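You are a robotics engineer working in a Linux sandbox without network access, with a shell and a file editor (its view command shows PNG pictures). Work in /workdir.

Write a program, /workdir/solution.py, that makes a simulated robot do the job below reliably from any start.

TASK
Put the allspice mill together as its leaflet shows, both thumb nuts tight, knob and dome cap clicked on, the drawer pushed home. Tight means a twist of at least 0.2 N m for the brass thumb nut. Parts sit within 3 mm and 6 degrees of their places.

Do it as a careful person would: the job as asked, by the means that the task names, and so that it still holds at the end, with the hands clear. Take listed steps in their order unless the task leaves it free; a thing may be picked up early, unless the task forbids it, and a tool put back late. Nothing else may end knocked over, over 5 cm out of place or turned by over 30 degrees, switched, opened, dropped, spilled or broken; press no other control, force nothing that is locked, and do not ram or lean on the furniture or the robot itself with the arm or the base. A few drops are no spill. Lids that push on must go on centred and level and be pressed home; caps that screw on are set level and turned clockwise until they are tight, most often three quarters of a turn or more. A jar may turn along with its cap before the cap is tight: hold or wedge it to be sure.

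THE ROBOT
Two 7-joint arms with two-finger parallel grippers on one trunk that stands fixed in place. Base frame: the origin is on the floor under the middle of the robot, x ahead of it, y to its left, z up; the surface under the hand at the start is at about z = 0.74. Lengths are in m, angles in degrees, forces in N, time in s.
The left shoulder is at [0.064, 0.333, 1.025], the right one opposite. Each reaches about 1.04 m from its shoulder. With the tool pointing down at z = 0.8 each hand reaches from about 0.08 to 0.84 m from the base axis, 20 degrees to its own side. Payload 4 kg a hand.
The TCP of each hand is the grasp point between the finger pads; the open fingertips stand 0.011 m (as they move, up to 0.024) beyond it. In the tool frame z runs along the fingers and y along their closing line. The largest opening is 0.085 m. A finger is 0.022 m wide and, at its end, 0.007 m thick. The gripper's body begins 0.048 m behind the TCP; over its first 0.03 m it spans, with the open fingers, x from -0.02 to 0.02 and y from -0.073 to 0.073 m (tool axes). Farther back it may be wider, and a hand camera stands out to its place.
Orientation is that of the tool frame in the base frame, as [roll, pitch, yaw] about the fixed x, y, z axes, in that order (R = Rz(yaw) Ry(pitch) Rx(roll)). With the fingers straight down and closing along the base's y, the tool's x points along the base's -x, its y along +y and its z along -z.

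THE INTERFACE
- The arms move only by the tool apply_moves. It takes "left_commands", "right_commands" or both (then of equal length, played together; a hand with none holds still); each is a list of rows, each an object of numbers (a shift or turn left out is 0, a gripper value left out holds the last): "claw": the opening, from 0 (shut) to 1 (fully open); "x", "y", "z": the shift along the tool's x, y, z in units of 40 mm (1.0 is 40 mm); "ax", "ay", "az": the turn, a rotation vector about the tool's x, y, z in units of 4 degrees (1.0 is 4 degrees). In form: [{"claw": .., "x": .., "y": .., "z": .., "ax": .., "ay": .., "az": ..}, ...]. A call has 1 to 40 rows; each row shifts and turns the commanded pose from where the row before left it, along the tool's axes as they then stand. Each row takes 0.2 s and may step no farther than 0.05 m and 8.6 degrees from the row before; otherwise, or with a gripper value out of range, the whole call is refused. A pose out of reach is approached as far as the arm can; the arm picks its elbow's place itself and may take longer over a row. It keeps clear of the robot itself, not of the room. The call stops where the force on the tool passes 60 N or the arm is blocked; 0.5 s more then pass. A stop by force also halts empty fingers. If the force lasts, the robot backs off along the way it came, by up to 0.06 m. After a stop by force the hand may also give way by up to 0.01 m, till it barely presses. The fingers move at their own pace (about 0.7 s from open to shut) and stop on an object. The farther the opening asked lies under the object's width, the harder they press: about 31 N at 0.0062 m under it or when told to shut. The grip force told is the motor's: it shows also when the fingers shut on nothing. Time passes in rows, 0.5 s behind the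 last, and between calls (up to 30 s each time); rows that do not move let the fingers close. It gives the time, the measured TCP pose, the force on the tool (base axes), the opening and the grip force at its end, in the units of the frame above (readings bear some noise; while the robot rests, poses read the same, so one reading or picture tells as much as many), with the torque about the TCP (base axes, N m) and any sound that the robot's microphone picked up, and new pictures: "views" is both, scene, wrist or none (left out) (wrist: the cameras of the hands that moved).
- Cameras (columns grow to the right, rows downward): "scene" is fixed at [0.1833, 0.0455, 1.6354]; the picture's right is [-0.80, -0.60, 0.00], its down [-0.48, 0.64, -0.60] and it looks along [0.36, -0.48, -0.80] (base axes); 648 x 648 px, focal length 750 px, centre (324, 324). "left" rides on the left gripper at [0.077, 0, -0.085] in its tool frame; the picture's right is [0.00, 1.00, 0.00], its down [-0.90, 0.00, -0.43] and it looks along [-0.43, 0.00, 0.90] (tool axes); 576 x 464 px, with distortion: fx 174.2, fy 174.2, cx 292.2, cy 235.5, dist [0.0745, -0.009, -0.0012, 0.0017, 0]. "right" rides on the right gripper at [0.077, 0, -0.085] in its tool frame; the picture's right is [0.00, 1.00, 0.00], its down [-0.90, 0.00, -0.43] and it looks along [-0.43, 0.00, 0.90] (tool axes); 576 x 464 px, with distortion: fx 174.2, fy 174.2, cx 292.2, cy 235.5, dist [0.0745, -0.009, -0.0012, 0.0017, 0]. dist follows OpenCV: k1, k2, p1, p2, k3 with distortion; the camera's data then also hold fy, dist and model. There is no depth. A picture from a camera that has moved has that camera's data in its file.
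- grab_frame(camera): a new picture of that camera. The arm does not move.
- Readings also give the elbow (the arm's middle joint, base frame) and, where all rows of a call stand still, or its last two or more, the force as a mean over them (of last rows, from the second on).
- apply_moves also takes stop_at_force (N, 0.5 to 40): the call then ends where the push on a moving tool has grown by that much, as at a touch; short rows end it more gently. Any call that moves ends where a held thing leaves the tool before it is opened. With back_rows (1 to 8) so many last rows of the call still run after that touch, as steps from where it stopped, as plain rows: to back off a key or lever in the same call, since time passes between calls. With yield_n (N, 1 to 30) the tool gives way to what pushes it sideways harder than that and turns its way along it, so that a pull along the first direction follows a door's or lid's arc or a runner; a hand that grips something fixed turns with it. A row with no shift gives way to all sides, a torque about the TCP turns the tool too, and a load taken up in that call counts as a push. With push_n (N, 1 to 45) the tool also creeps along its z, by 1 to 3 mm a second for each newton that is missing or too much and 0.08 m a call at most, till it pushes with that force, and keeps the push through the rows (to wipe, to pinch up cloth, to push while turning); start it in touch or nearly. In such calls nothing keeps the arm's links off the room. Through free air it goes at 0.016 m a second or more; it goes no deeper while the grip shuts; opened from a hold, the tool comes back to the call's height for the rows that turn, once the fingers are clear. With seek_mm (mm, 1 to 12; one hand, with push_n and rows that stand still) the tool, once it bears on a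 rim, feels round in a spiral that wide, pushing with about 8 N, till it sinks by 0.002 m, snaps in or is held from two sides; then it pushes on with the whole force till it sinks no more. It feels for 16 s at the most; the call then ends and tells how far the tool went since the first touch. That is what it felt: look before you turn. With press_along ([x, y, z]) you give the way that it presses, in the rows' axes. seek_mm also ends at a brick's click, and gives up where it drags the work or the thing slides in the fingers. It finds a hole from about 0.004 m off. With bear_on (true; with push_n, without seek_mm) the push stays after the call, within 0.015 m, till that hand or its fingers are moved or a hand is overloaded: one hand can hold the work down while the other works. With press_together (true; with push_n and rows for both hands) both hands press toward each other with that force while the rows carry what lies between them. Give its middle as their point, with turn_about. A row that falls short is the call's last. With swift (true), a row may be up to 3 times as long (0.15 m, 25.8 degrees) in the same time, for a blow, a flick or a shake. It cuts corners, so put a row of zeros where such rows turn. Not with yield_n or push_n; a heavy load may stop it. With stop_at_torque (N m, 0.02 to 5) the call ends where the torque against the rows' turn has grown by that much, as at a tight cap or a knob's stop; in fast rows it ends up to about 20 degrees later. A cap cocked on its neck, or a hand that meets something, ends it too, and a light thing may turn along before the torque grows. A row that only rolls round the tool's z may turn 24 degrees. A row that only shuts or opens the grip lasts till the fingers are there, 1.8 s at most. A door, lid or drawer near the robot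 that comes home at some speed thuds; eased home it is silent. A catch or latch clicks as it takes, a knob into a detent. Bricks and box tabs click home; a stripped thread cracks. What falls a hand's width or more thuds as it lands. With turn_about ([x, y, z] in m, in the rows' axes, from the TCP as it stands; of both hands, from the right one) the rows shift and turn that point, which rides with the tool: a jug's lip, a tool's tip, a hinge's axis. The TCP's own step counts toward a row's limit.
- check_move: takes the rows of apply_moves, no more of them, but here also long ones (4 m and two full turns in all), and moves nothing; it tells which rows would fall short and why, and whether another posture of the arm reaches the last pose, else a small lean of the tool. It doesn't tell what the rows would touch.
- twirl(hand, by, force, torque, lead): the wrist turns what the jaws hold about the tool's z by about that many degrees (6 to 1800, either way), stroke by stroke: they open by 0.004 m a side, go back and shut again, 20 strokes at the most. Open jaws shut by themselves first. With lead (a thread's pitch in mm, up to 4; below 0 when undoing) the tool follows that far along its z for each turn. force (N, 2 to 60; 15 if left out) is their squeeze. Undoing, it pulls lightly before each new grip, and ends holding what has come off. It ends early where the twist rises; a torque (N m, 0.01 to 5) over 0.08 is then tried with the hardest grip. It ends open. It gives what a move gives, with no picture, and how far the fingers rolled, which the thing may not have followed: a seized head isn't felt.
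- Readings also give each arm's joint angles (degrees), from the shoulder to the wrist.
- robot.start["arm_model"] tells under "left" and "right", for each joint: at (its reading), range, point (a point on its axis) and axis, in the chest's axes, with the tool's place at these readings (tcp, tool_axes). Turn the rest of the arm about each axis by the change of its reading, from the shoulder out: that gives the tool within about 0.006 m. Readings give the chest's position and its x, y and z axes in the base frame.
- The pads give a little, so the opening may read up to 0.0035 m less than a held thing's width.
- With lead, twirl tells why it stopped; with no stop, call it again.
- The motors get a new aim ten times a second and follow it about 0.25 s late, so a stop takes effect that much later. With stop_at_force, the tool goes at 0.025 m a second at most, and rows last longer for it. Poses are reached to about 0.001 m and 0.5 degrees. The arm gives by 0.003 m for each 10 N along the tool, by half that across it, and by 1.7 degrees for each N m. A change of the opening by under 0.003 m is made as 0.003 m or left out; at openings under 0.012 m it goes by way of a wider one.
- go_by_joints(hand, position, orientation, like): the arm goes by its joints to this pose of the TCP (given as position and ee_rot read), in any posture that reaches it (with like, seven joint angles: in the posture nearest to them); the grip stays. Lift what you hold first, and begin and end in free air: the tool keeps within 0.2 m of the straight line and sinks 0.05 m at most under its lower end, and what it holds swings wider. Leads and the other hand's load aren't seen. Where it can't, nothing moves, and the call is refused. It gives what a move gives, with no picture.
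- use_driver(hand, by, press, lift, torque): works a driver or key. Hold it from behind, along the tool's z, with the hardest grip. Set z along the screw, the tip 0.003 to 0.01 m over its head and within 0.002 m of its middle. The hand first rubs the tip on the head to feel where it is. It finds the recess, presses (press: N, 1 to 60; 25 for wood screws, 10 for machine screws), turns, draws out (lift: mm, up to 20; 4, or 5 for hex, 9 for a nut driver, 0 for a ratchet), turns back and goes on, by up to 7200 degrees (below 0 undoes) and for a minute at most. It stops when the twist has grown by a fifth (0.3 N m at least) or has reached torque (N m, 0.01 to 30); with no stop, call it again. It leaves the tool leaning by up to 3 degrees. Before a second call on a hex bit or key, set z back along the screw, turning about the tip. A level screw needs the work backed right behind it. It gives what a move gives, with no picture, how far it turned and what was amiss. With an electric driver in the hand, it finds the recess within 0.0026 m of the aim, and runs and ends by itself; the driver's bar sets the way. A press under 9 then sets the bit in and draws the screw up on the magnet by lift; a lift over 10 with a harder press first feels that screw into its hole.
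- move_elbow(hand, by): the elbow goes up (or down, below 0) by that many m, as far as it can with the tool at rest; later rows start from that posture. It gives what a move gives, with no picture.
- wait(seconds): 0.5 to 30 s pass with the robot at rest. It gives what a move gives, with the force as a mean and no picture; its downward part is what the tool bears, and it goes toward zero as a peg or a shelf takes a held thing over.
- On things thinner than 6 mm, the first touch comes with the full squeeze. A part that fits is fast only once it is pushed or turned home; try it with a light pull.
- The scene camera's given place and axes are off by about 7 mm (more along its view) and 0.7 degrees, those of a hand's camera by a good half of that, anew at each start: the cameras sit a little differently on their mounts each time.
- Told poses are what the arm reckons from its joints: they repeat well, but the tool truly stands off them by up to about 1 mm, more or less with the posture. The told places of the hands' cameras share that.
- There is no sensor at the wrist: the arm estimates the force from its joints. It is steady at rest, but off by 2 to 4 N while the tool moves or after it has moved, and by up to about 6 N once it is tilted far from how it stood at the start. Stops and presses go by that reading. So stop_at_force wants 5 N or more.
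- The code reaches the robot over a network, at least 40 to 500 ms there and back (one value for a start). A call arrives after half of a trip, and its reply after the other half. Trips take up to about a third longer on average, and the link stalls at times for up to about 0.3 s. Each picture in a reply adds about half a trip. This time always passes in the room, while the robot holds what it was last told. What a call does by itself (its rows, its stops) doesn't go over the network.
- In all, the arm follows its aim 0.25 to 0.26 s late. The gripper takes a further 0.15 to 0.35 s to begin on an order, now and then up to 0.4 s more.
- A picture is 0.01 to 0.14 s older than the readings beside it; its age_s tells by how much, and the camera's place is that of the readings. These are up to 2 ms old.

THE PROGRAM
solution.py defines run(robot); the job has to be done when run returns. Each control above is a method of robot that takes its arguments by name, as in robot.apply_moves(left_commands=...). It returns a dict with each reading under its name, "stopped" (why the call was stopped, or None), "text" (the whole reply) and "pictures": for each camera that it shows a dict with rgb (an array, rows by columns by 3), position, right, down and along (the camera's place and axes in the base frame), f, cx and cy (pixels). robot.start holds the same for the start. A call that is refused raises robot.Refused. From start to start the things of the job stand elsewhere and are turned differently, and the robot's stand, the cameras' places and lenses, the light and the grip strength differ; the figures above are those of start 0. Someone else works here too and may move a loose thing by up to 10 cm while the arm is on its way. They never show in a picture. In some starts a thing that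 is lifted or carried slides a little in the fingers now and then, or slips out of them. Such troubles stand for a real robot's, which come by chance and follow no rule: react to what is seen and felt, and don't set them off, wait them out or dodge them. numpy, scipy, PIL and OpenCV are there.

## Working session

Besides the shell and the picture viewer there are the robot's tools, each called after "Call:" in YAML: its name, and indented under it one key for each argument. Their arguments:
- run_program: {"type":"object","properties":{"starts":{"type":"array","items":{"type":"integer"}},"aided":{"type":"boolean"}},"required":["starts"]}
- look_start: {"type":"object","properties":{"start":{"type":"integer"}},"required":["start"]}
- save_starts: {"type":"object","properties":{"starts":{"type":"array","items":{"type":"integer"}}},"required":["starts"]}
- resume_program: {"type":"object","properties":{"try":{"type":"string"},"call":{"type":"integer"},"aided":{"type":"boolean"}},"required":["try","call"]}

Start 0 reads:
clock: 0.0
left_position: [0.3757, -0.0201, 1.045]
left_ee_rot: [180.0, 0.0, -179.9]
left_ft_force: [0.0, 0.0, 0.0]
left_wrist_torque: [0.0, 0.0, 0.0]
left_width: 0.0851
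left_grasp_force: 0.1
left_joint angles: [51.5, 22.6, 5.7, 78.1, -2.2, 79.3, 134.1]
left_elbow: [0.165, 0.2059, 1.4131]
right_position: [0.51, -0.5537, 1.0202]
right_ee_rot: [180.0, 0.1, 180.0]
right_ft_force: [0.0, 0.0, 0.0]
right_wrist_torque: [0.0, 0.0, 0.0]
right_width: 0.0851
right_grasp_force: 0.1
right_joint angles: [-4.8, 30.1, 37.1, 75.9, -17.9, 79.8, -138.8]
right_elbow: [0.273, -0.355, 1.3869]
chest position: [-0.0001, 0.0, 1.0247]
chest axes: [[1.0, 0.0004, 0.0], [-0.0004, 1.0, 0.0], [0.0, 0.0, 1.0]]
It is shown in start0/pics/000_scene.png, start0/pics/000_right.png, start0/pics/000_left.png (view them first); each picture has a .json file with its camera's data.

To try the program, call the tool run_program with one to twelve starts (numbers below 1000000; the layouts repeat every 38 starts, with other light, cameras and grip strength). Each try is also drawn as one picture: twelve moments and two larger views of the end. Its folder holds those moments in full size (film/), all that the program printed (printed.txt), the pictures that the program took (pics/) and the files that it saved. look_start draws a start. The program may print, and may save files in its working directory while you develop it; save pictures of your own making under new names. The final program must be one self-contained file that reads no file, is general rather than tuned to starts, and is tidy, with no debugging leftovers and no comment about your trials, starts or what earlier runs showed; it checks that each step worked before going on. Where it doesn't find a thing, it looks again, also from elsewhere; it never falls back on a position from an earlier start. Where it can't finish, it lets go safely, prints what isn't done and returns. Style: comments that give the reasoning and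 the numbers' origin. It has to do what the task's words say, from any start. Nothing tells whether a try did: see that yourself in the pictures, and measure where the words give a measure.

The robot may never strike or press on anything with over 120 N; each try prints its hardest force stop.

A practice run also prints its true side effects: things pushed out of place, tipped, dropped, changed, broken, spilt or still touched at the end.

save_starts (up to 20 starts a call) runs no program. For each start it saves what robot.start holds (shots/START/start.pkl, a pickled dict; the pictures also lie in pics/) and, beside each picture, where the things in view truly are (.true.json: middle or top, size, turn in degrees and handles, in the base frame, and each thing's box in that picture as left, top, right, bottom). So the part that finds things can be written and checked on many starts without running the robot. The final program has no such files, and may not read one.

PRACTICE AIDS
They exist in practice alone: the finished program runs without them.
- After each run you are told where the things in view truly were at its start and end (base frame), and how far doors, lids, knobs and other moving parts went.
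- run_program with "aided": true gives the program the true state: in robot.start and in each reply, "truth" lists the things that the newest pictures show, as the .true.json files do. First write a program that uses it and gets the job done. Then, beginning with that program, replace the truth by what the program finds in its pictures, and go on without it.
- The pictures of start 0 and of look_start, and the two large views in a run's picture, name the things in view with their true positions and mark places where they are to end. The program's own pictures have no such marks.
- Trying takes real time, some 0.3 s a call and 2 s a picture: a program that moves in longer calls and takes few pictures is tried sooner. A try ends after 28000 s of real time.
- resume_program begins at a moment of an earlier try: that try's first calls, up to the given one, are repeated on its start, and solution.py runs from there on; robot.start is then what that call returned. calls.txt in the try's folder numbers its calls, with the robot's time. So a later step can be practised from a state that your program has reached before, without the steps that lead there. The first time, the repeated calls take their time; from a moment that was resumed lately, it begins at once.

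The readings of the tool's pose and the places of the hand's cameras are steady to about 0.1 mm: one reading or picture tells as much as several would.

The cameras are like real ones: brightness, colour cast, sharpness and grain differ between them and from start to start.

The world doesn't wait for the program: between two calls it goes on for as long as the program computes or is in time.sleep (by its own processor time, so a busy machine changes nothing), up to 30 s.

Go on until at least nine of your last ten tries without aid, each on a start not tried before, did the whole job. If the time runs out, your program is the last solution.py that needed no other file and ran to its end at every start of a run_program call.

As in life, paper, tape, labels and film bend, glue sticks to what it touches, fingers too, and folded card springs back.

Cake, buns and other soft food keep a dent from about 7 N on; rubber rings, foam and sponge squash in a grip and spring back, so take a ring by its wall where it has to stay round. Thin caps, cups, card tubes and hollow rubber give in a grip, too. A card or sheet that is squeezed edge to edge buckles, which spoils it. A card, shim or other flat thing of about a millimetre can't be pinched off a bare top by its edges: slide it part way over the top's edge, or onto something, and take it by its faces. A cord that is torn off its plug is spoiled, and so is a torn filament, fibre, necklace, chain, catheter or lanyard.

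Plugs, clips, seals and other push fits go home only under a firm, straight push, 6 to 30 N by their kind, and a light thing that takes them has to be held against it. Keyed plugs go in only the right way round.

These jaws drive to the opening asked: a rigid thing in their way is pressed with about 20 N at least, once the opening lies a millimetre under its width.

```bash
cd /workdir; ls -laR . | head -50; cat start0/pics/*.json; nproc; free -g; python3 -c "import cv2, scipy, numpy; print(cv2.__version__, scipy.__version__, numpy.__version__)"
```

```text
.:
total 16
drwxr-xr-x  4 agent agent 4096 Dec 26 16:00 .
drwxr-xr-x 22 root  root  4096 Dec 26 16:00 ..
drwxr-xr-x  2 agent agent 4096 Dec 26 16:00 pics
drwxr-xr-x  3 agent agent 4096 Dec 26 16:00 start0

./pics:
total 8
drwxr-xr-x 2 agent agent 4096 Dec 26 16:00 .
drwxr-xr-x 4 agent agent 4096 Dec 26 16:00 ..

./start0:
total 12
drwxr-xr-x 3 agent agent 4096 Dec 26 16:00 .
drwxr-xr-x 4 agent agent 4096 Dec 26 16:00 ..
drwxr-xr-x 2 agent agent 4096 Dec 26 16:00 pics

./start0/pics:
total 1288
drwxr-xr-x 2 agent agent   4096 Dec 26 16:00 .
drwxr-xr-x 3 agent agent   4096 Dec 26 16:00 ..
-rw-r--r-- 1 agent agent    274 Jan  1  1970 000_left.json
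-rw-r--r-- 1 agent agent 358464 Jan  1  1970 000_left.png
-rw-r--r-- 1 agent agent    275 Jan  1  1970 000_right.json
-rw-r--r-- 1 agent agent 353548 Jan  1  1970 000_right.png
-rw-r--r-- 1 agent agent    199 Jan  1  1970 000_scene.json
-rw-r--r-- 1 agent agent 577769 Jan  1  1970 000_scene.png
{"position": [0.299, -0.0206, 1.1294], "right": [-0.001, 1.0, -0.0006], "down": [0.9029, 0.0011, 0.4298], "along": [0.4298, -0.0001, -0.9029], "f": 174.2, "cx": 292.2, "cy": 235.5, "fy": 174.2, "dist": [0.0745, -0.009, -0.0012, 0.0017, 0], "model": "radial", "age_s": 0.047}{"position": [0.4324, -0.5534, 1.1044], "right": [0.0002, 1.0, -0.0012], "down": [0.9023, 0.0003, 0.4311], "along": [0.4311, -0.0013, -0.9023], "f": 174.2, "cx": 292.2, "cy": 235.5, "fy": 174.2, "dist": [0.0745, -0.009, -0.0012, 0.0017, 0], "model": "radial", "age_s": 0.037}{"position": [0.1833, 0.0455, 1.6354], "right": [-0.7976, -0.6032, 0.0], "down": [-0.4827, 0.6382, -0.5998], "along": [0.3618, -0.4784, -0.8002], "f": 749.5, "cx": 324.0, "cy": 324.0, "age_s": 0.083}2
               total        used        free      shared  buff/cache   available
Mem:               3           0           3           0           0           3
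Swap:              0           0           0
4.12.0 1.16.1 2.3.5
```

View /workdir/start0/pics/000_scene.png

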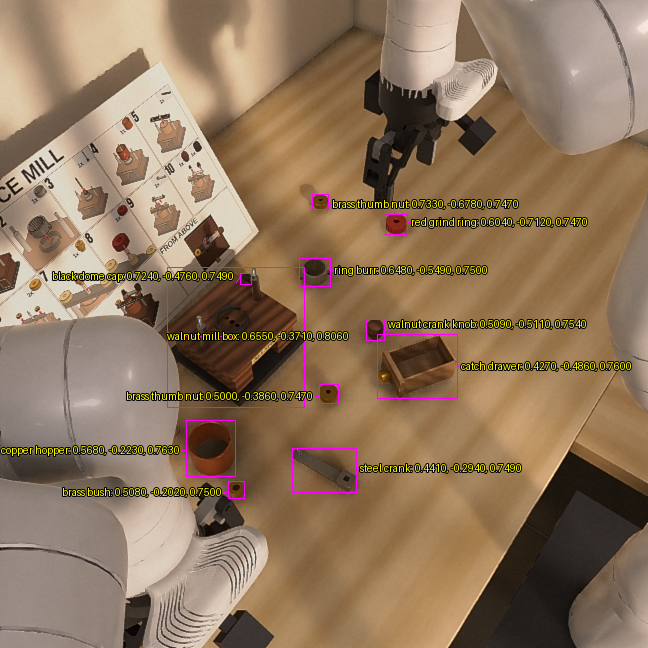

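View /workdir/start0/pics/000_right.png

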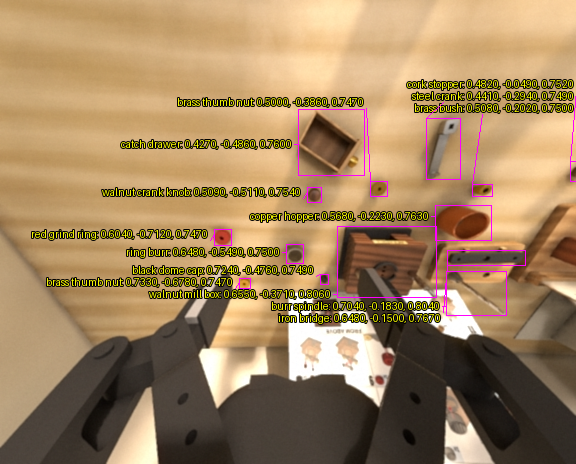

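View /workdir/start0/pics/000_left.png

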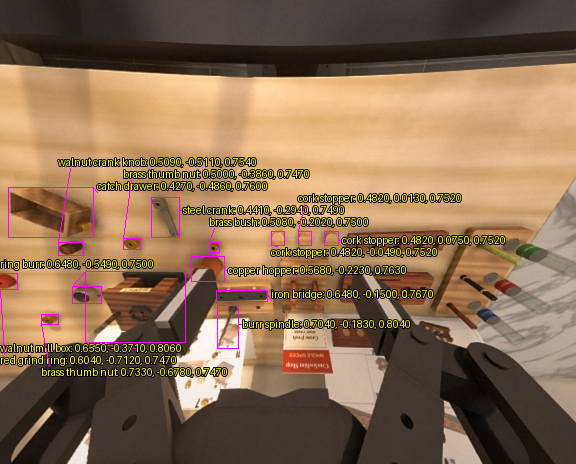

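Call:
save_starts:
  starts: [0,1,2,3,4,5,6,7,8,9,10,11,12,13,14,15,16,17,18,19]

```text
shots/0: start.pkl, pics/000_scene.true.json, pics/000_right.true.json, pics/000_left.true.json
shots/1: start.pkl, pics/000_scene.true.json, pics/000_right.true.json, pics/000_left.true.json
shots/2: start.pkl, pics/000_scene.true.json, pics/000_right.true.json, pics/000_left.true.json
shots/3: start.pkl, pics/000_scene.true.json, pics/000_right.true.json, pics/000_left.true.json
shots/4: start.pkl, pics/000_scene.true.json, pics/000_right.true.json, pics/000_left.true.json
shots/5: start.pkl, pics/000_scene.true.json, pics/000_right.true.json, pics/000_left.true.json
shots/6: start.pkl, pics/000_scene.true.json, pics/000_right.true.json, pics/000_left.true.json
shots/7: start.pkl, pics/000_scene.true.json, pics/000_right.true.json, pics/000_left.true.json
shots/8: start.pkl, pics/000_scene.true.json, pics/000_right.true.json, pics/000_left.true.json
shots/9: start.pkl, pics/000_scene.true.json, pics/000_right.true.json, pics/000_left.true.json
shots/10: start.pkl, pics/000_scene.true.json, pics/000_right.true.json, pics/000_left.true.json
shots/11: start.pkl, pics/000_scene.true.json, pics/000_right.true.json, pics/000_left.true.json
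shots/12: start.pkl, pics/000_scene.true.json, pics/000_right.true.json, pics/000_left.true.json
shots/13: start.pkl, pics/000_scene.true.json, pics/000_right.true.json, pics/000_left.true.json
shots/14: start.pkl, pics/000_scene.true.json, pics/000_right.true.json, pics/000_left.true.json
shots/15: start.pkl, pics/000_scene.true.json, pics/000_right.true.json, pics/000_left.true.json
shots/16: start.pkl, pics/000_scene.true.json, pics/000_right.true.json, pics/000_left.true.json
shots/17: start.pkl, pics/000_scene.true.json, pics/000_right.true.json, pics/000_left.true.json
shots/18: start.pkl, pics/000_scene.true.json, pics/000_right.true.json, pics/000_left.true.json
shots/19: start.pkl, pics/000_scene.true.json, pics/000_right.true.json, pics/000_left.true.json
```

Call:
look_start:
  start: 1

```text
clock: 0.0
left_position: [0.3761, -0.0045, 1.0072]
left_ee_rot: [180.0, 0.0, -179.9]
left_ft_force: [0.0, 0.0, 0.0]
left_wrist_torque: [0.0, 0.0, 0.0]
left_width: 0.0851
left_grasp_force: 0.0
left_joint angles: [33.6, 24.0, -19.3, 84.8, 8.1, 72.5, 126.2]
left_elbow: [0.204, 0.2408, 1.41]
right_position: [0.42, -0.4654, 1.1085]
right_ee_rot: [180.0, 0.0, 180.0]
right_ft_force: [0.0, 0.0, 0.0]
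right_wrist_torque: [0.0, 0.0, 0.0]
right_width: 0.0851
right_grasp_force: 0.0
right_joint angles: [24.7, 13.3, 58.9, 85.6, -11.3, 87.5, -145.9]
right_elbow: [0.1561, -0.295, 1.4329]
chest position: [0.0, 0.0, 1.0247]
chest axes: [[1.0, 0.0004, 0.0], [-0.0004, 1.0, 0.0], [0.0, 0.0, 1.0]]
pictures: runs/002_start1/pics/000_scene.png, runs/002_start1/pics/000_right.png, runs/002_start1/pics/000_left.png
```

```bash
cd /workdir; python3 -c "
import json
for c in ['scene','right','left']:
    d=json.load(open(f'shots/0/pics/000_{c}.true.json'))
    print(c, type(d))
    for t in (d if isinstance(d,list) else d.items()): print(t)
import pickle
s=pickle.load(open('shots/0/start.pkl','rb'))
for k,v in s.items():
    if k!='pictures': print(k,v)
print({k:{a:(b if a!='rgb' else b.shape) for a,b in v.items()} for k,v in s['pictures'].items()})
"; ls shots/0/pics; pip list 2>/dev/null
```

```text
scene <class 'dict'>
('time_s', 0.0)
('things', [{'name': 'walnut mill box', 'centre': [0.655, -0.371, 0.806], 'size': [0.14, 0.14, 0.133], 'yaw': -92.0, 'tilt': 0, 'foot_top_z': [0.74, 0.873], 'box': [167, 267, 304, 407]}, {'name': 'ring burr', 'centre': [0.648, -0.549, 0.75], 'size': [0.048, 0.04, 0.02], 'yaw': -131.0, 'tilt': 0, 'foot_top_z': [0.74, 0.76], 'box': [299, 258, 330, 286]}, {'name': 'burr spindle', 'centre': [0.704, -0.183, 0.804], 'size': [0.025, 0.025, 0.118], 'yaw': -88.0, 'tilt': 0, 'foot_top_z': [0.745, 0.862]}, {'name': 'copper hopper', 'centre': [0.568, -0.223, 0.763], 'size': [0.057, 0.057, 0.046], 'yaw': 1.0, 'tilt': 0, 'foot_top_z': [0.74, 0.786], 'box': [186, 420, 235, 476]}, {'name': 'iron bridge', 'centre': [0.648, -0.15, 0.767], 'size': [0.132, 0.024, 0.008], 'yaw': -88.0, 'tilt': 0, 'foot_top_z': [0.763, 0.771]}, {'name': 'brass bush', 'centre': [0.508, -0.202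, 0.75], 'size': [0.019, 0.019, 0.02], 'yaw': 115.0, 'tilt': 0, 'foot_top_z': [0.74, 0.76], 'box': [228, 481, 244, 498]}, {'name': 'red grind ring', 'centre': [0.604, -0.712, 0.747], 'size': [0.034, 0.034, 0.014], 'yaw': -42.0, 'tilt': 0, 'foot_top_z': [0.74, 0.754], 'box': [385, 214, 407, 234]}, {'name': 'steel crank', 'centre': [0.441, -0.294, 0.749], 'size': [0.091, 0.02, 0.019], 'yaw': 4.0, 'tilt': 0, 'foot_top_z': [0.74, 0.759], 'box': [292, 448, 356, 492]}, {'name': 'catch drawer', 'centre': [0.427, -0.486, 0.76], 'size': [0.058, 0.106, 0.04], 'yaw': 149.0, 'tilt': 0, 'foot_top_z': [0.74, 0.78], 'box': [377, 334, 457, 398]}, {'name': 'brass thumb nut', 'centre': [0.5, -0.386, 0.747], 'size': [0.026, 0.026, 0.014], 'yaw': 72.0, 'tilt': 0, 'foot_top_z': [0.74, 0.754], 'box': [319, 384, 338, 403]}, {'name': 'brass thumb nut', 'centre': [0.733, -0.678, 0.747], 'size': [0.026, 0.026, 0.014], 'yaw': -152.0, 'tilt': 0, 'foot_top_z': [0.74, 0.754], 'box': [312, 194, 328, 209]}, {'name': 'black dome cap', 'centre': [0.724, -0.476, 0.749], 'size': [0.018, 0.018, 0.018], 'yaw': 9.0, 'tilt': 0, 'foot_top_z': [0.74, 0.758], 'box': [240, 273, 251, 284]}, {'name': 'walnut crank knob', 'centre': [0.509, -0.511, 0.754], 'size': [0.025, 0.025, 0.028], 'yaw': 3.0, 'tilt': 0, 'foot_top_z': [0.74, 0.768], 'box': [366, 319, 384, 340]}, {'name': 'cork stopper', 'centre': [0.482, -0.049, 0.752], 'size': [0.03, 0.03, 0.025], 'yaw': -90.0, 'tilt': 0, 'foot_top_z': [0.74, 0.765]}, {'name': 'cork stopper', 'centre': [0.482, 0.013, 0.752], 'size': [0.03, 0.03, 0.025], 'yaw': -90.0, 'tilt': 0, 'foot_top_z': [0.74, 0.765]}, {'name': 'cork stopper', 'centre': [0.482, 0.075, 0.752], 'size': [0.03, 0.03, 0.025], 'yaw': -90.0, 'tilt': 0, 'foot_top_z': [0.74, 0.765]}])
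right <class 'dict'>
('time_s', 0.0)
('things', [{'name': 'walnut mill box', 'centre': [0.655, -0.371, 0.806], 'size': [0.14, 0.14, 0.133], 'yaw': -92.0, 'tilt': 0, 'foot_top_z': [0.74, 0.873], 'box': [337, 226, 436, 297]}, {'name': 'ring burr', 'centre': [0.648, -0.549, 0.75], 'size': [0.048, 0.04, 0.02], 'yaw': -131.0, 'tilt': 0, 'foot_top_z': [0.74, 0.76], 'box': [286, 244, 303, 263]}, {'name': 'burr spindle', 'centre': [0.704, -0.183, 0.804], 'size': [0.025, 0.025, 0.118], 'yaw': -88.0, 'tilt': 0, 'foot_top_z': [0.745, 0.862], 'box': [446, 271, 506, 315]}, {'name': 'copper hopper', 'centre': [0.568, -0.223, 0.763], 'size': [0.057, 0.057, 0.046], 'yaw': 1.0, 'tilt': 0, 'foot_top_z': [0.74, 0.786], 'box': [435, 205, 491, 240]}, {'name': 'iron bridge', 'centre': [0.648, -0.15, 0.767], 'size': [0.132, 0.024, 0.008], 'yaw': -88.0, 'tilt': 0, 'foot_top_z': [0.763, 0.771], 'box': [447, 250, 525, 265]}, {'name': 'brass bush', 'centre': [0.508, -0.202, 0.75], 'size': [0.019, 0.019, 0.02], 'yaw': 115.0, 'tilt': 0, 'foot_top_z': [0.74, 0.76], 'box': [472, 184, 492, 196]}, {'name': 'red grind ring', 'centre': [0.604, -0.712, 0.747], 'size': [0.034, 0.034, 0.014], 'yaw': -42.0, 'tilt': 0, 'foot_top_z': [0.74, 0.754], 'box': [214, 229, 231, 245]}, {'name': 'steel crank', 'centre': [0.441, -0.294, 0.749], 'size': [0.091, 0.02, 0.019], 'yaw': 4.0, 'tilt': 0, 'foot_top_z': [0.74, 0.759], 'box': [426, 118, 460, 179]}, {'name': 'catch drawer', 'centre': [0.427, -0.486, 0.76], 'size': [0.058, 0.106, 0.04], 'yaw': 149.0, 'tilt': 0, 'foot_top_z': [0.74, 0.78], 'box': [298, 109, 364, 175]}, {'name': 'brass thumb nut', 'centre': [0.5, -0.386, 0.747], 'size': [0.026, 0.026, 0.014], 'yaw': 72.0, 'tilt': 0, 'foot_top_z': [0.74, 0.754], 'box': [370, 181, 387, 196]}, {'name': 'brass thumb nut',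 'centre': [0.733, -0.678, 0.747], 'size': [0.026, 0.026, 0.014], 'yaw': -152.0, 'tilt': 0, 'foot_top_z': [0.74, 0.754], 'box': [239, 278, 250, 288]}, {'name': 'black dome cap', 'centre': [0.724, -0.476, 0.749], 'size': [0.018, 0.018, 0.018], 'yaw': 9.0, 'tilt': 0, 'foot_top_z': [0.74, 0.758], 'box': [320, 274, 328, 284]}, {'name': 'walnut crank knob', 'centre': [0.509, -0.511, 0.754], 'size': [0.025, 0.025, 0.028], 'yaw': 3.0, 'tilt': 0, 'foot_top_z': [0.74, 0.768], 'box': [307, 187, 321, 202]}, {'name': 'cork stopper', 'centre': [0.482, -0.049, 0.752], 'size': [0.03, 0.03, 0.025], 'yaw': -90.0, 'tilt': 0, 'foot_top_z': [0.74, 0.765], 'box': [570, 161, 599, 181]}, {'name': 'cork stopper', 'centre': [0.482, 0.013, 0.752], 'size': [0.03, 0.03, 0.025], 'yaw': -90.0, 'tilt': 0, 'foot_top_z': [0.74, 0.765]}, {'name': 'cork stopper', 'centre': [0.482, 0.075, 0.752], 'size': [0.03, 0.03, 0.025], 'yaw': -90.0, 'tilt': 0, 'foot_top_z': [0.74, 0.765]}])
left <class 'dict'>
('time_s', 0.0)
('things', [{'name': 'walnut mill box', 'centre': [0.655, -0.371, 0.806], 'size': [0.14, 0.14, 0.133], 'yaw': -92.0, 'tilt': 0, 'foot_top_z': [0.74, 0.873], 'box': [85, 271, 185, 342]}, {'name': 'ring burr', 'centre': [0.648, -0.549, 0.75], 'size': [0.048, 0.04, 0.02], 'yaw': -131.0, 'tilt': 0, 'foot_top_z': [0.74, 0.76], 'box': [72, 286, 101, 303]}, {'name': 'burr spindle', 'centre': [0.704, -0.183, 0.804], 'size': [0.025, 0.025, 0.118], 'yaw': -88.0, 'tilt': 0, 'foot_top_z': [0.745, 0.862], 'box': [217, 305, 238, 348]}, {'name': 'copper hopper', 'centre': [0.568, -0.223, 0.763], 'size': [0.057, 0.057, 0.046], 'yaw': 1.0, 'tilt': 0, 'foot_top_z': [0.74, 0.786], 'box': [191, 256, 224, 281]}, {'name': 'iron bridge', 'centre': [0.648, -0.15, 0.767], 'size': [0.132, 0.024, 0.008], 'yaw': -88.0, 'tilt':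 0, 'foot_top_z': [0.763, 0.771], 'box': [216, 290, 267, 301]}, {'name': 'brass bush', 'centre': [0.508, -0.202, 0.75], 'size': [0.019, 0.019, 0.02], 'yaw': 115.0, 'tilt': 0, 'foot_top_z': [0.74, 0.76], 'box': [209, 242, 219, 252]}, {'name': 'red grind ring', 'centre': [0.604, -0.712, 0.747], 'size': [0.034, 0.034, 0.014], 'yaw': -42.0, 'tilt': 0, 'foot_top_z': [0.74, 0.754], 'box': [-9, 273, 17, 289]}, {'name': 'steel crank', 'centre': [0.441, -0.294, 0.749], 'size': [0.091, 0.02, 0.019], 'yaw': 4.0, 'tilt': 0, 'foot_top_z': [0.74, 0.759], 'box': [151, 197, 179, 237]}, {'name': 'catch drawer', 'centre': [0.427, -0.486, 0.76], 'size': [0.058, 0.106, 0.04], 'yaw': 149.0, 'tilt': 0, 'foot_top_z': [0.74, 0.78], 'box': [8, 187, 93, 237]}, {'name': 'brass thumb nut', 'centre': [0.5, -0.386, 0.747], 'size': [0.026, 0.026, 0.014], 'yaw': 72.0, 'tilt': 0, 'foot_top_z': [0.74, 0.754], 'box': [123, 238, 140, 249]}, {'name': 'brass thumb nut', 'centre': [0.733, -0.678, 0.747], 'size': [0.026, 0.026, 0.014], 'yaw': -152.0, 'tilt': 0, 'foot_top_z': [0.74, 0.754], 'box': [41, 314, 58, 324]}, {'name': 'black dome cap', 'centre': [0.724, -0.476, 0.749], 'size': [0.018, 0.018, 0.018], 'yaw': 9.0, 'tilt': 0, 'foot_top_z': [0.74, 0.758]}, {'name': 'walnut crank knob', 'centre': [0.509, -0.511, 0.754], 'size': [0.025, 0.025, 0.028], 'yaw': 3.0, 'tilt': 0, 'foot_top_z': [0.74, 0.768], 'box': [58, 242, 83, 255]}, {'name': 'cork stopper', 'centre': [0.482, -0.049, 0.752], 'size': [0.03, 0.03, 0.025], 'yaw': -90.0, 'tilt': 0, 'foot_top_z': [0.74, 0.765], 'box': [271, 231, 284, 245]}, {'name': 'cork stopper', 'centre': [0.482, 0.013, 0.752], 'size': [0.03, 0.03, 0.025], 'yaw': -90.0, 'tilt': 0, 'foot_top_z': [0.74, 0.765], 'box': [298, 231, 311, 245]}, {'name': 'cork stopper', 'centre': [0.482,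 0.075, 0.752], 'size': [0.03, 0.03, 0.025], 'yaw': -90.0, 'tilt': 0, 'foot_top_z': [0.74, 0.765], 'box': [324, 231, 338, 245]}])
stopped None
text clock: 0.0
left_position: [0.3757, -0.0201, 1.045]
left_ee_rot: [180.0, 0.0, -179.9]
left_ft_force: [0.0, 0.0, 0.0]
left_wrist_torque: [0.0, 0.0, 0.0]
left_width: 0.0851
left_grasp_force: 0.1
left_joint angles: [51.5, 22.6, 5.7, 78.1, -2.2, 79.3, 134.1]
left_elbow: [0.165, 0.2059, 1.4131]
right_position: [0.51, -0.5537, 1.0202]
right_ee_rot: [180.0, 0.1, 180.0]
right_ft_force: [0.0, 0.0, 0.0]
right_wrist_torque: [0.0, 0.0, 0.0]
right_width: 0.0851
right_grasp_force: 0.1
right_joint angles: [-4.8, 30.1, 37.1, 75.9, -17.9, 79.8, -138.8]
right_elbow: [0.273, -0.355, 1.3869]
chest position: [-0.0001, 0.0, 1.0247]
chest axes: [[1.0, 0.0004, 0.0], [-0.0004, 1.0, 0.0], [0.0, 0.0, 1.0]]
clock 0.0
left_position [0.3757, -0.0201, 1.045]
left_ee_rot [180.0, 0.0, -179.9]
left_ft_force [0.0, 0.0, 0.0]
left_wrist_torque [0.0, 0.0, 0.0]
left_width 0.0851
left_grasp_force 0.1
left_joint angles [51.5, 22.6, 5.7, 78.1, -2.2, 79.3, 134.1]
left_elbow [0.165, 0.2059, 1.4131]
right_position [0.51, -0.5537, 1.0202]
right_ee_rot [180.0, 0.1, 180.0]
right_ft_force [0.0, 0.0, 0.0]
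right_wrist_torque [0.0, 0.0, 0.0]
right_width 0.0851
right_grasp_force 0.1
right_joint angles [-4.8, 30.1, 37.1, 75.9, -17.9, 79.8, -138.8]
right_elbow [0.273, -0.355, 1.3869]
chest position [-0.0001, 0.0, 1.0247]
chest axes [[1.0, 0.0004, 0.0], [-0.0004, 1.0, 0.0], [0.0, 0.0, 1.0]]
arm_model {'left': {'at': [51.52, 22.63, 5.72, 78.14, -2.24, 79.33, 134.14], 'range': [[-175.0, 175.0], [-126.0, 126.0], [-175.0, 175.0], [2.0, 145.0], [-175.0, 175.0], [-117.0, 117.0], [-175.0, 175.0]], 'point': [[0.06, 0.33, -0.1284], [0.0642, 0.3333, 0.0], [0.1196, 0.2739, 0.1942], [0.1653, 0.2062, 0.3881], [0.3035, 0.0548, 0.3493], [0.3759, -0.0199, 0.3297], [0.3758, -0.0201, 0.1623]], 'axis': [[0.0, 0.0, -1.0], [0.7829, 0.6222, 0.0], [0.2394, -0.3012, 0.923], [0.7217, 0.6911, 0.0384], [0.6848, -0.7048, -0.185], [0.7172, 0.6969, 0.0], [0.0001, -0.0002, -1.0]], 'slides': [False, False, False, False, False, False, False], 'tcp': [0.3758, -0.0201, 0.0202], 'tool_axes': [[-1.0, -0.0007, -0.0001], [-0.0007, 1.0, -0.0002], [0.0001, -0.0002, -1.0]]}, 'right': {'at': [-4.84, 30.06, 37.08, 75.87, -17.89, 79.76, -138.77], 'range': [[-175.0, 175.0], [-126.0, 126.0], [-175.0, 175.0], [2.0, 145.0], [-175.0, 175.0], [-117.0, 117.0], [-175.0, 175.0]], 'point': [[0.06, -0.33, -0.1284], [0.0595, -0.3354, 0.0], [0.164, -0.3506, 0.1821], [0.2727, -0.3547, 0.3623], [0.4307, -0.4852, 0.3236], [0.5092, -0.5539, 0.3049], [0.5095, -0.5539, 0.1375]], 'axis': [[0.0, 0.0, 1.0], [0.0843, 0.9964, 0.0], [-0.4991, 0.0422, -0.8655], [0.5872, 0.751, -0.3019], [-0.7398, 0.6493, 0.1762], [0.6597, 0.7515, 0.0005], [-0.0016, 0.0007, 1.0]], 'slides': [False, False, False, False, False, False, False], 'tcp': [0.5098, -0.554, -0.0046], 'tool_axes': [[-1.0, 0.0008, -0.0016], [0.0008, 1.0, -0.0007], [0.0016, -0.0007, -1.0]]}}
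{'scene': {'position': array([0.1833, 0.0455, 1.6354]), 'right': array([-0.7976, -0.6032,  0.    ]), 'down': array([-0.4827,  0.6382, -0.5998]), 'along': array([ 0.3618, -0.4784, -0.8002]), 'f': 749.5, 'cx': 324.0, 'cy': 324.0, 'age_s': 0.083, 'rgb': (648, 648, 3)}, 'right': {'position': array([ 0.4324, -0.5534,  1.1044]), 'right': array([ 2.0e-04,  1.0e+00, -1.2e-03]), 'down': array([9.023e-01, 3.000e-04, 4.311e-01]), 'along': array([ 0.4311, -0.0013, -0.9023]), 'f': 174.2, 'cx': 292.2, 'cy': 235.5, 'fy': 174.2, 'dist': array([ 0.0745, -0.009 , -0.0012,  0.0017,  0.    ]), 'model': 'radial', 'age_s': 0.037, 'rgb': (464, 576, 3)}, 'left': {'position': array([ 0.299 , -0.0206,  1.1294]), 'right': array([-1.e-03,  1.e+00, -6.e-04]), 'down': array([0.9029, 0.0011, 0.4298]), 'along': array([ 4.298e-01, -1.000e-04, -9.029e-01]), 'f': 174.2, 'cx': 292.2, 'cy': 235.5, 'fy': 174.2, 'dist': array([ 0.0745, -0.009 , -0.0012,  0.0017,  0.    ]), 'model': 'radial', 'age_s': 0.047, 'rgb': (464, 576, 3)}}
000_left.json
000_left.png
000_left.true.json
000_right.json
000_right.png
000_right.true.json
000_scene.json
000_scene.png
000_scene.true.json
```

View /workdir/runs/002_start1/pics/000_scene.png

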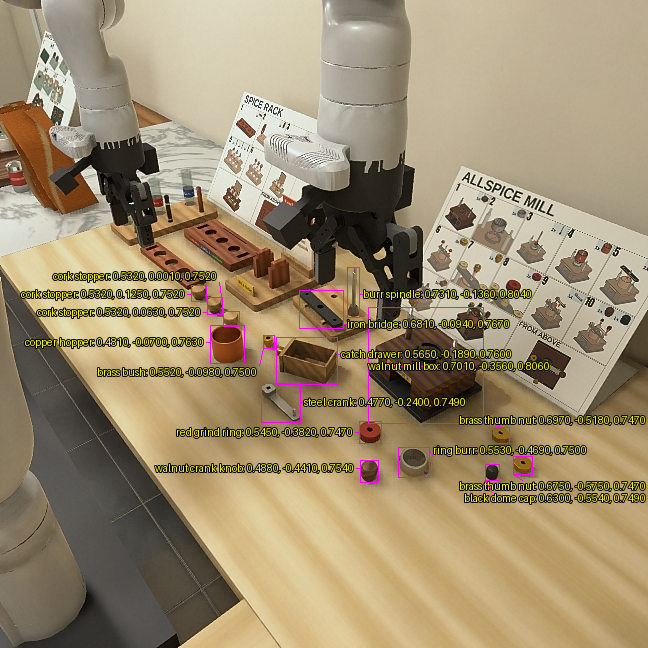

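Call:
save_starts:
  starts: [20,21,22,23,24,25,26,27,28,29,30,31,32,33,34,35,36,37,38,39]

```text
shots/20: start.pkl, pics/000_scene.true.json, pics/000_right.true.json, pics/000_left.true.json
shots/21: start.pkl, pics/000_scene.true.json, pics/000_right.true.json, pics/000_left.true.json
shots/22: start.pkl, pics/000_scene.true.json, pics/000_right.true.json, pics/000_left.true.json
shots/23: start.pkl, pics/000_scene.true.json, pics/000_right.true.json, pics/000_left.true.json
shots/24: start.pkl, pics/000_scene.true.json, pics/000_right.true.json, pics/000_left.true.json
shots/25: start.pkl, pics/000_scene.true.json, pics/000_right.true.json, pics/000_left.true.json
shots/26: start.pkl, pics/000_scene.true.json, pics/000_right.true.json, pics/000_left.true.json
shots/27: start.pkl, pics/000_scene.true.json, pics/000_right.true.json, pics/000_left.true.json
shots/28: start.pkl, pics/000_scene.true.json, pics/000_right.true.json, pics/000_left.true.json
shots/29: start.pkl, pics/000_scene.true.json, pics/000_right.true.json, pics/000_left.true.json
shots/30: start.pkl, pics/000_scene.true.json, pics/000_right.true.json, pics/000_left.true.json
shots/31: start.pkl, pics/000_scene.true.json, pics/000_right.true.json, pics/000_left.true.json
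shots/32: start.pkl, pics/000_scene.true.json, pics/000_right.true.json, pics/000_left.true.json
shots/33: start.pkl, pics/000_scene.true.json, pics/000_right.true.json, pics/000_left.true.json
shots/34: start.pkl, pics/000_scene.true.json, pics/000_right.true.json, pics/000_left.true.json
shots/35: start.pkl, pics/000_scene.true.json, pics/000_right.true.json, pics/000_left.true.json
shots/36: start.pkl, pics/000_scene.true.json, pics/000_right.true.json, pics/000_left.true.json
shots/37: start.pkl, pics/000_scene.true.json, pics/000_right.true.json, pics/000_left.true.json
shots/38: start.pkl, pics/000_scene.true.json, pics/000_right.true.json, pics/000_left.true.json
shots/39: start.pkl, pics/000_scene.true.json, pics/000_right.true.json, pics/000_left.true.json
```

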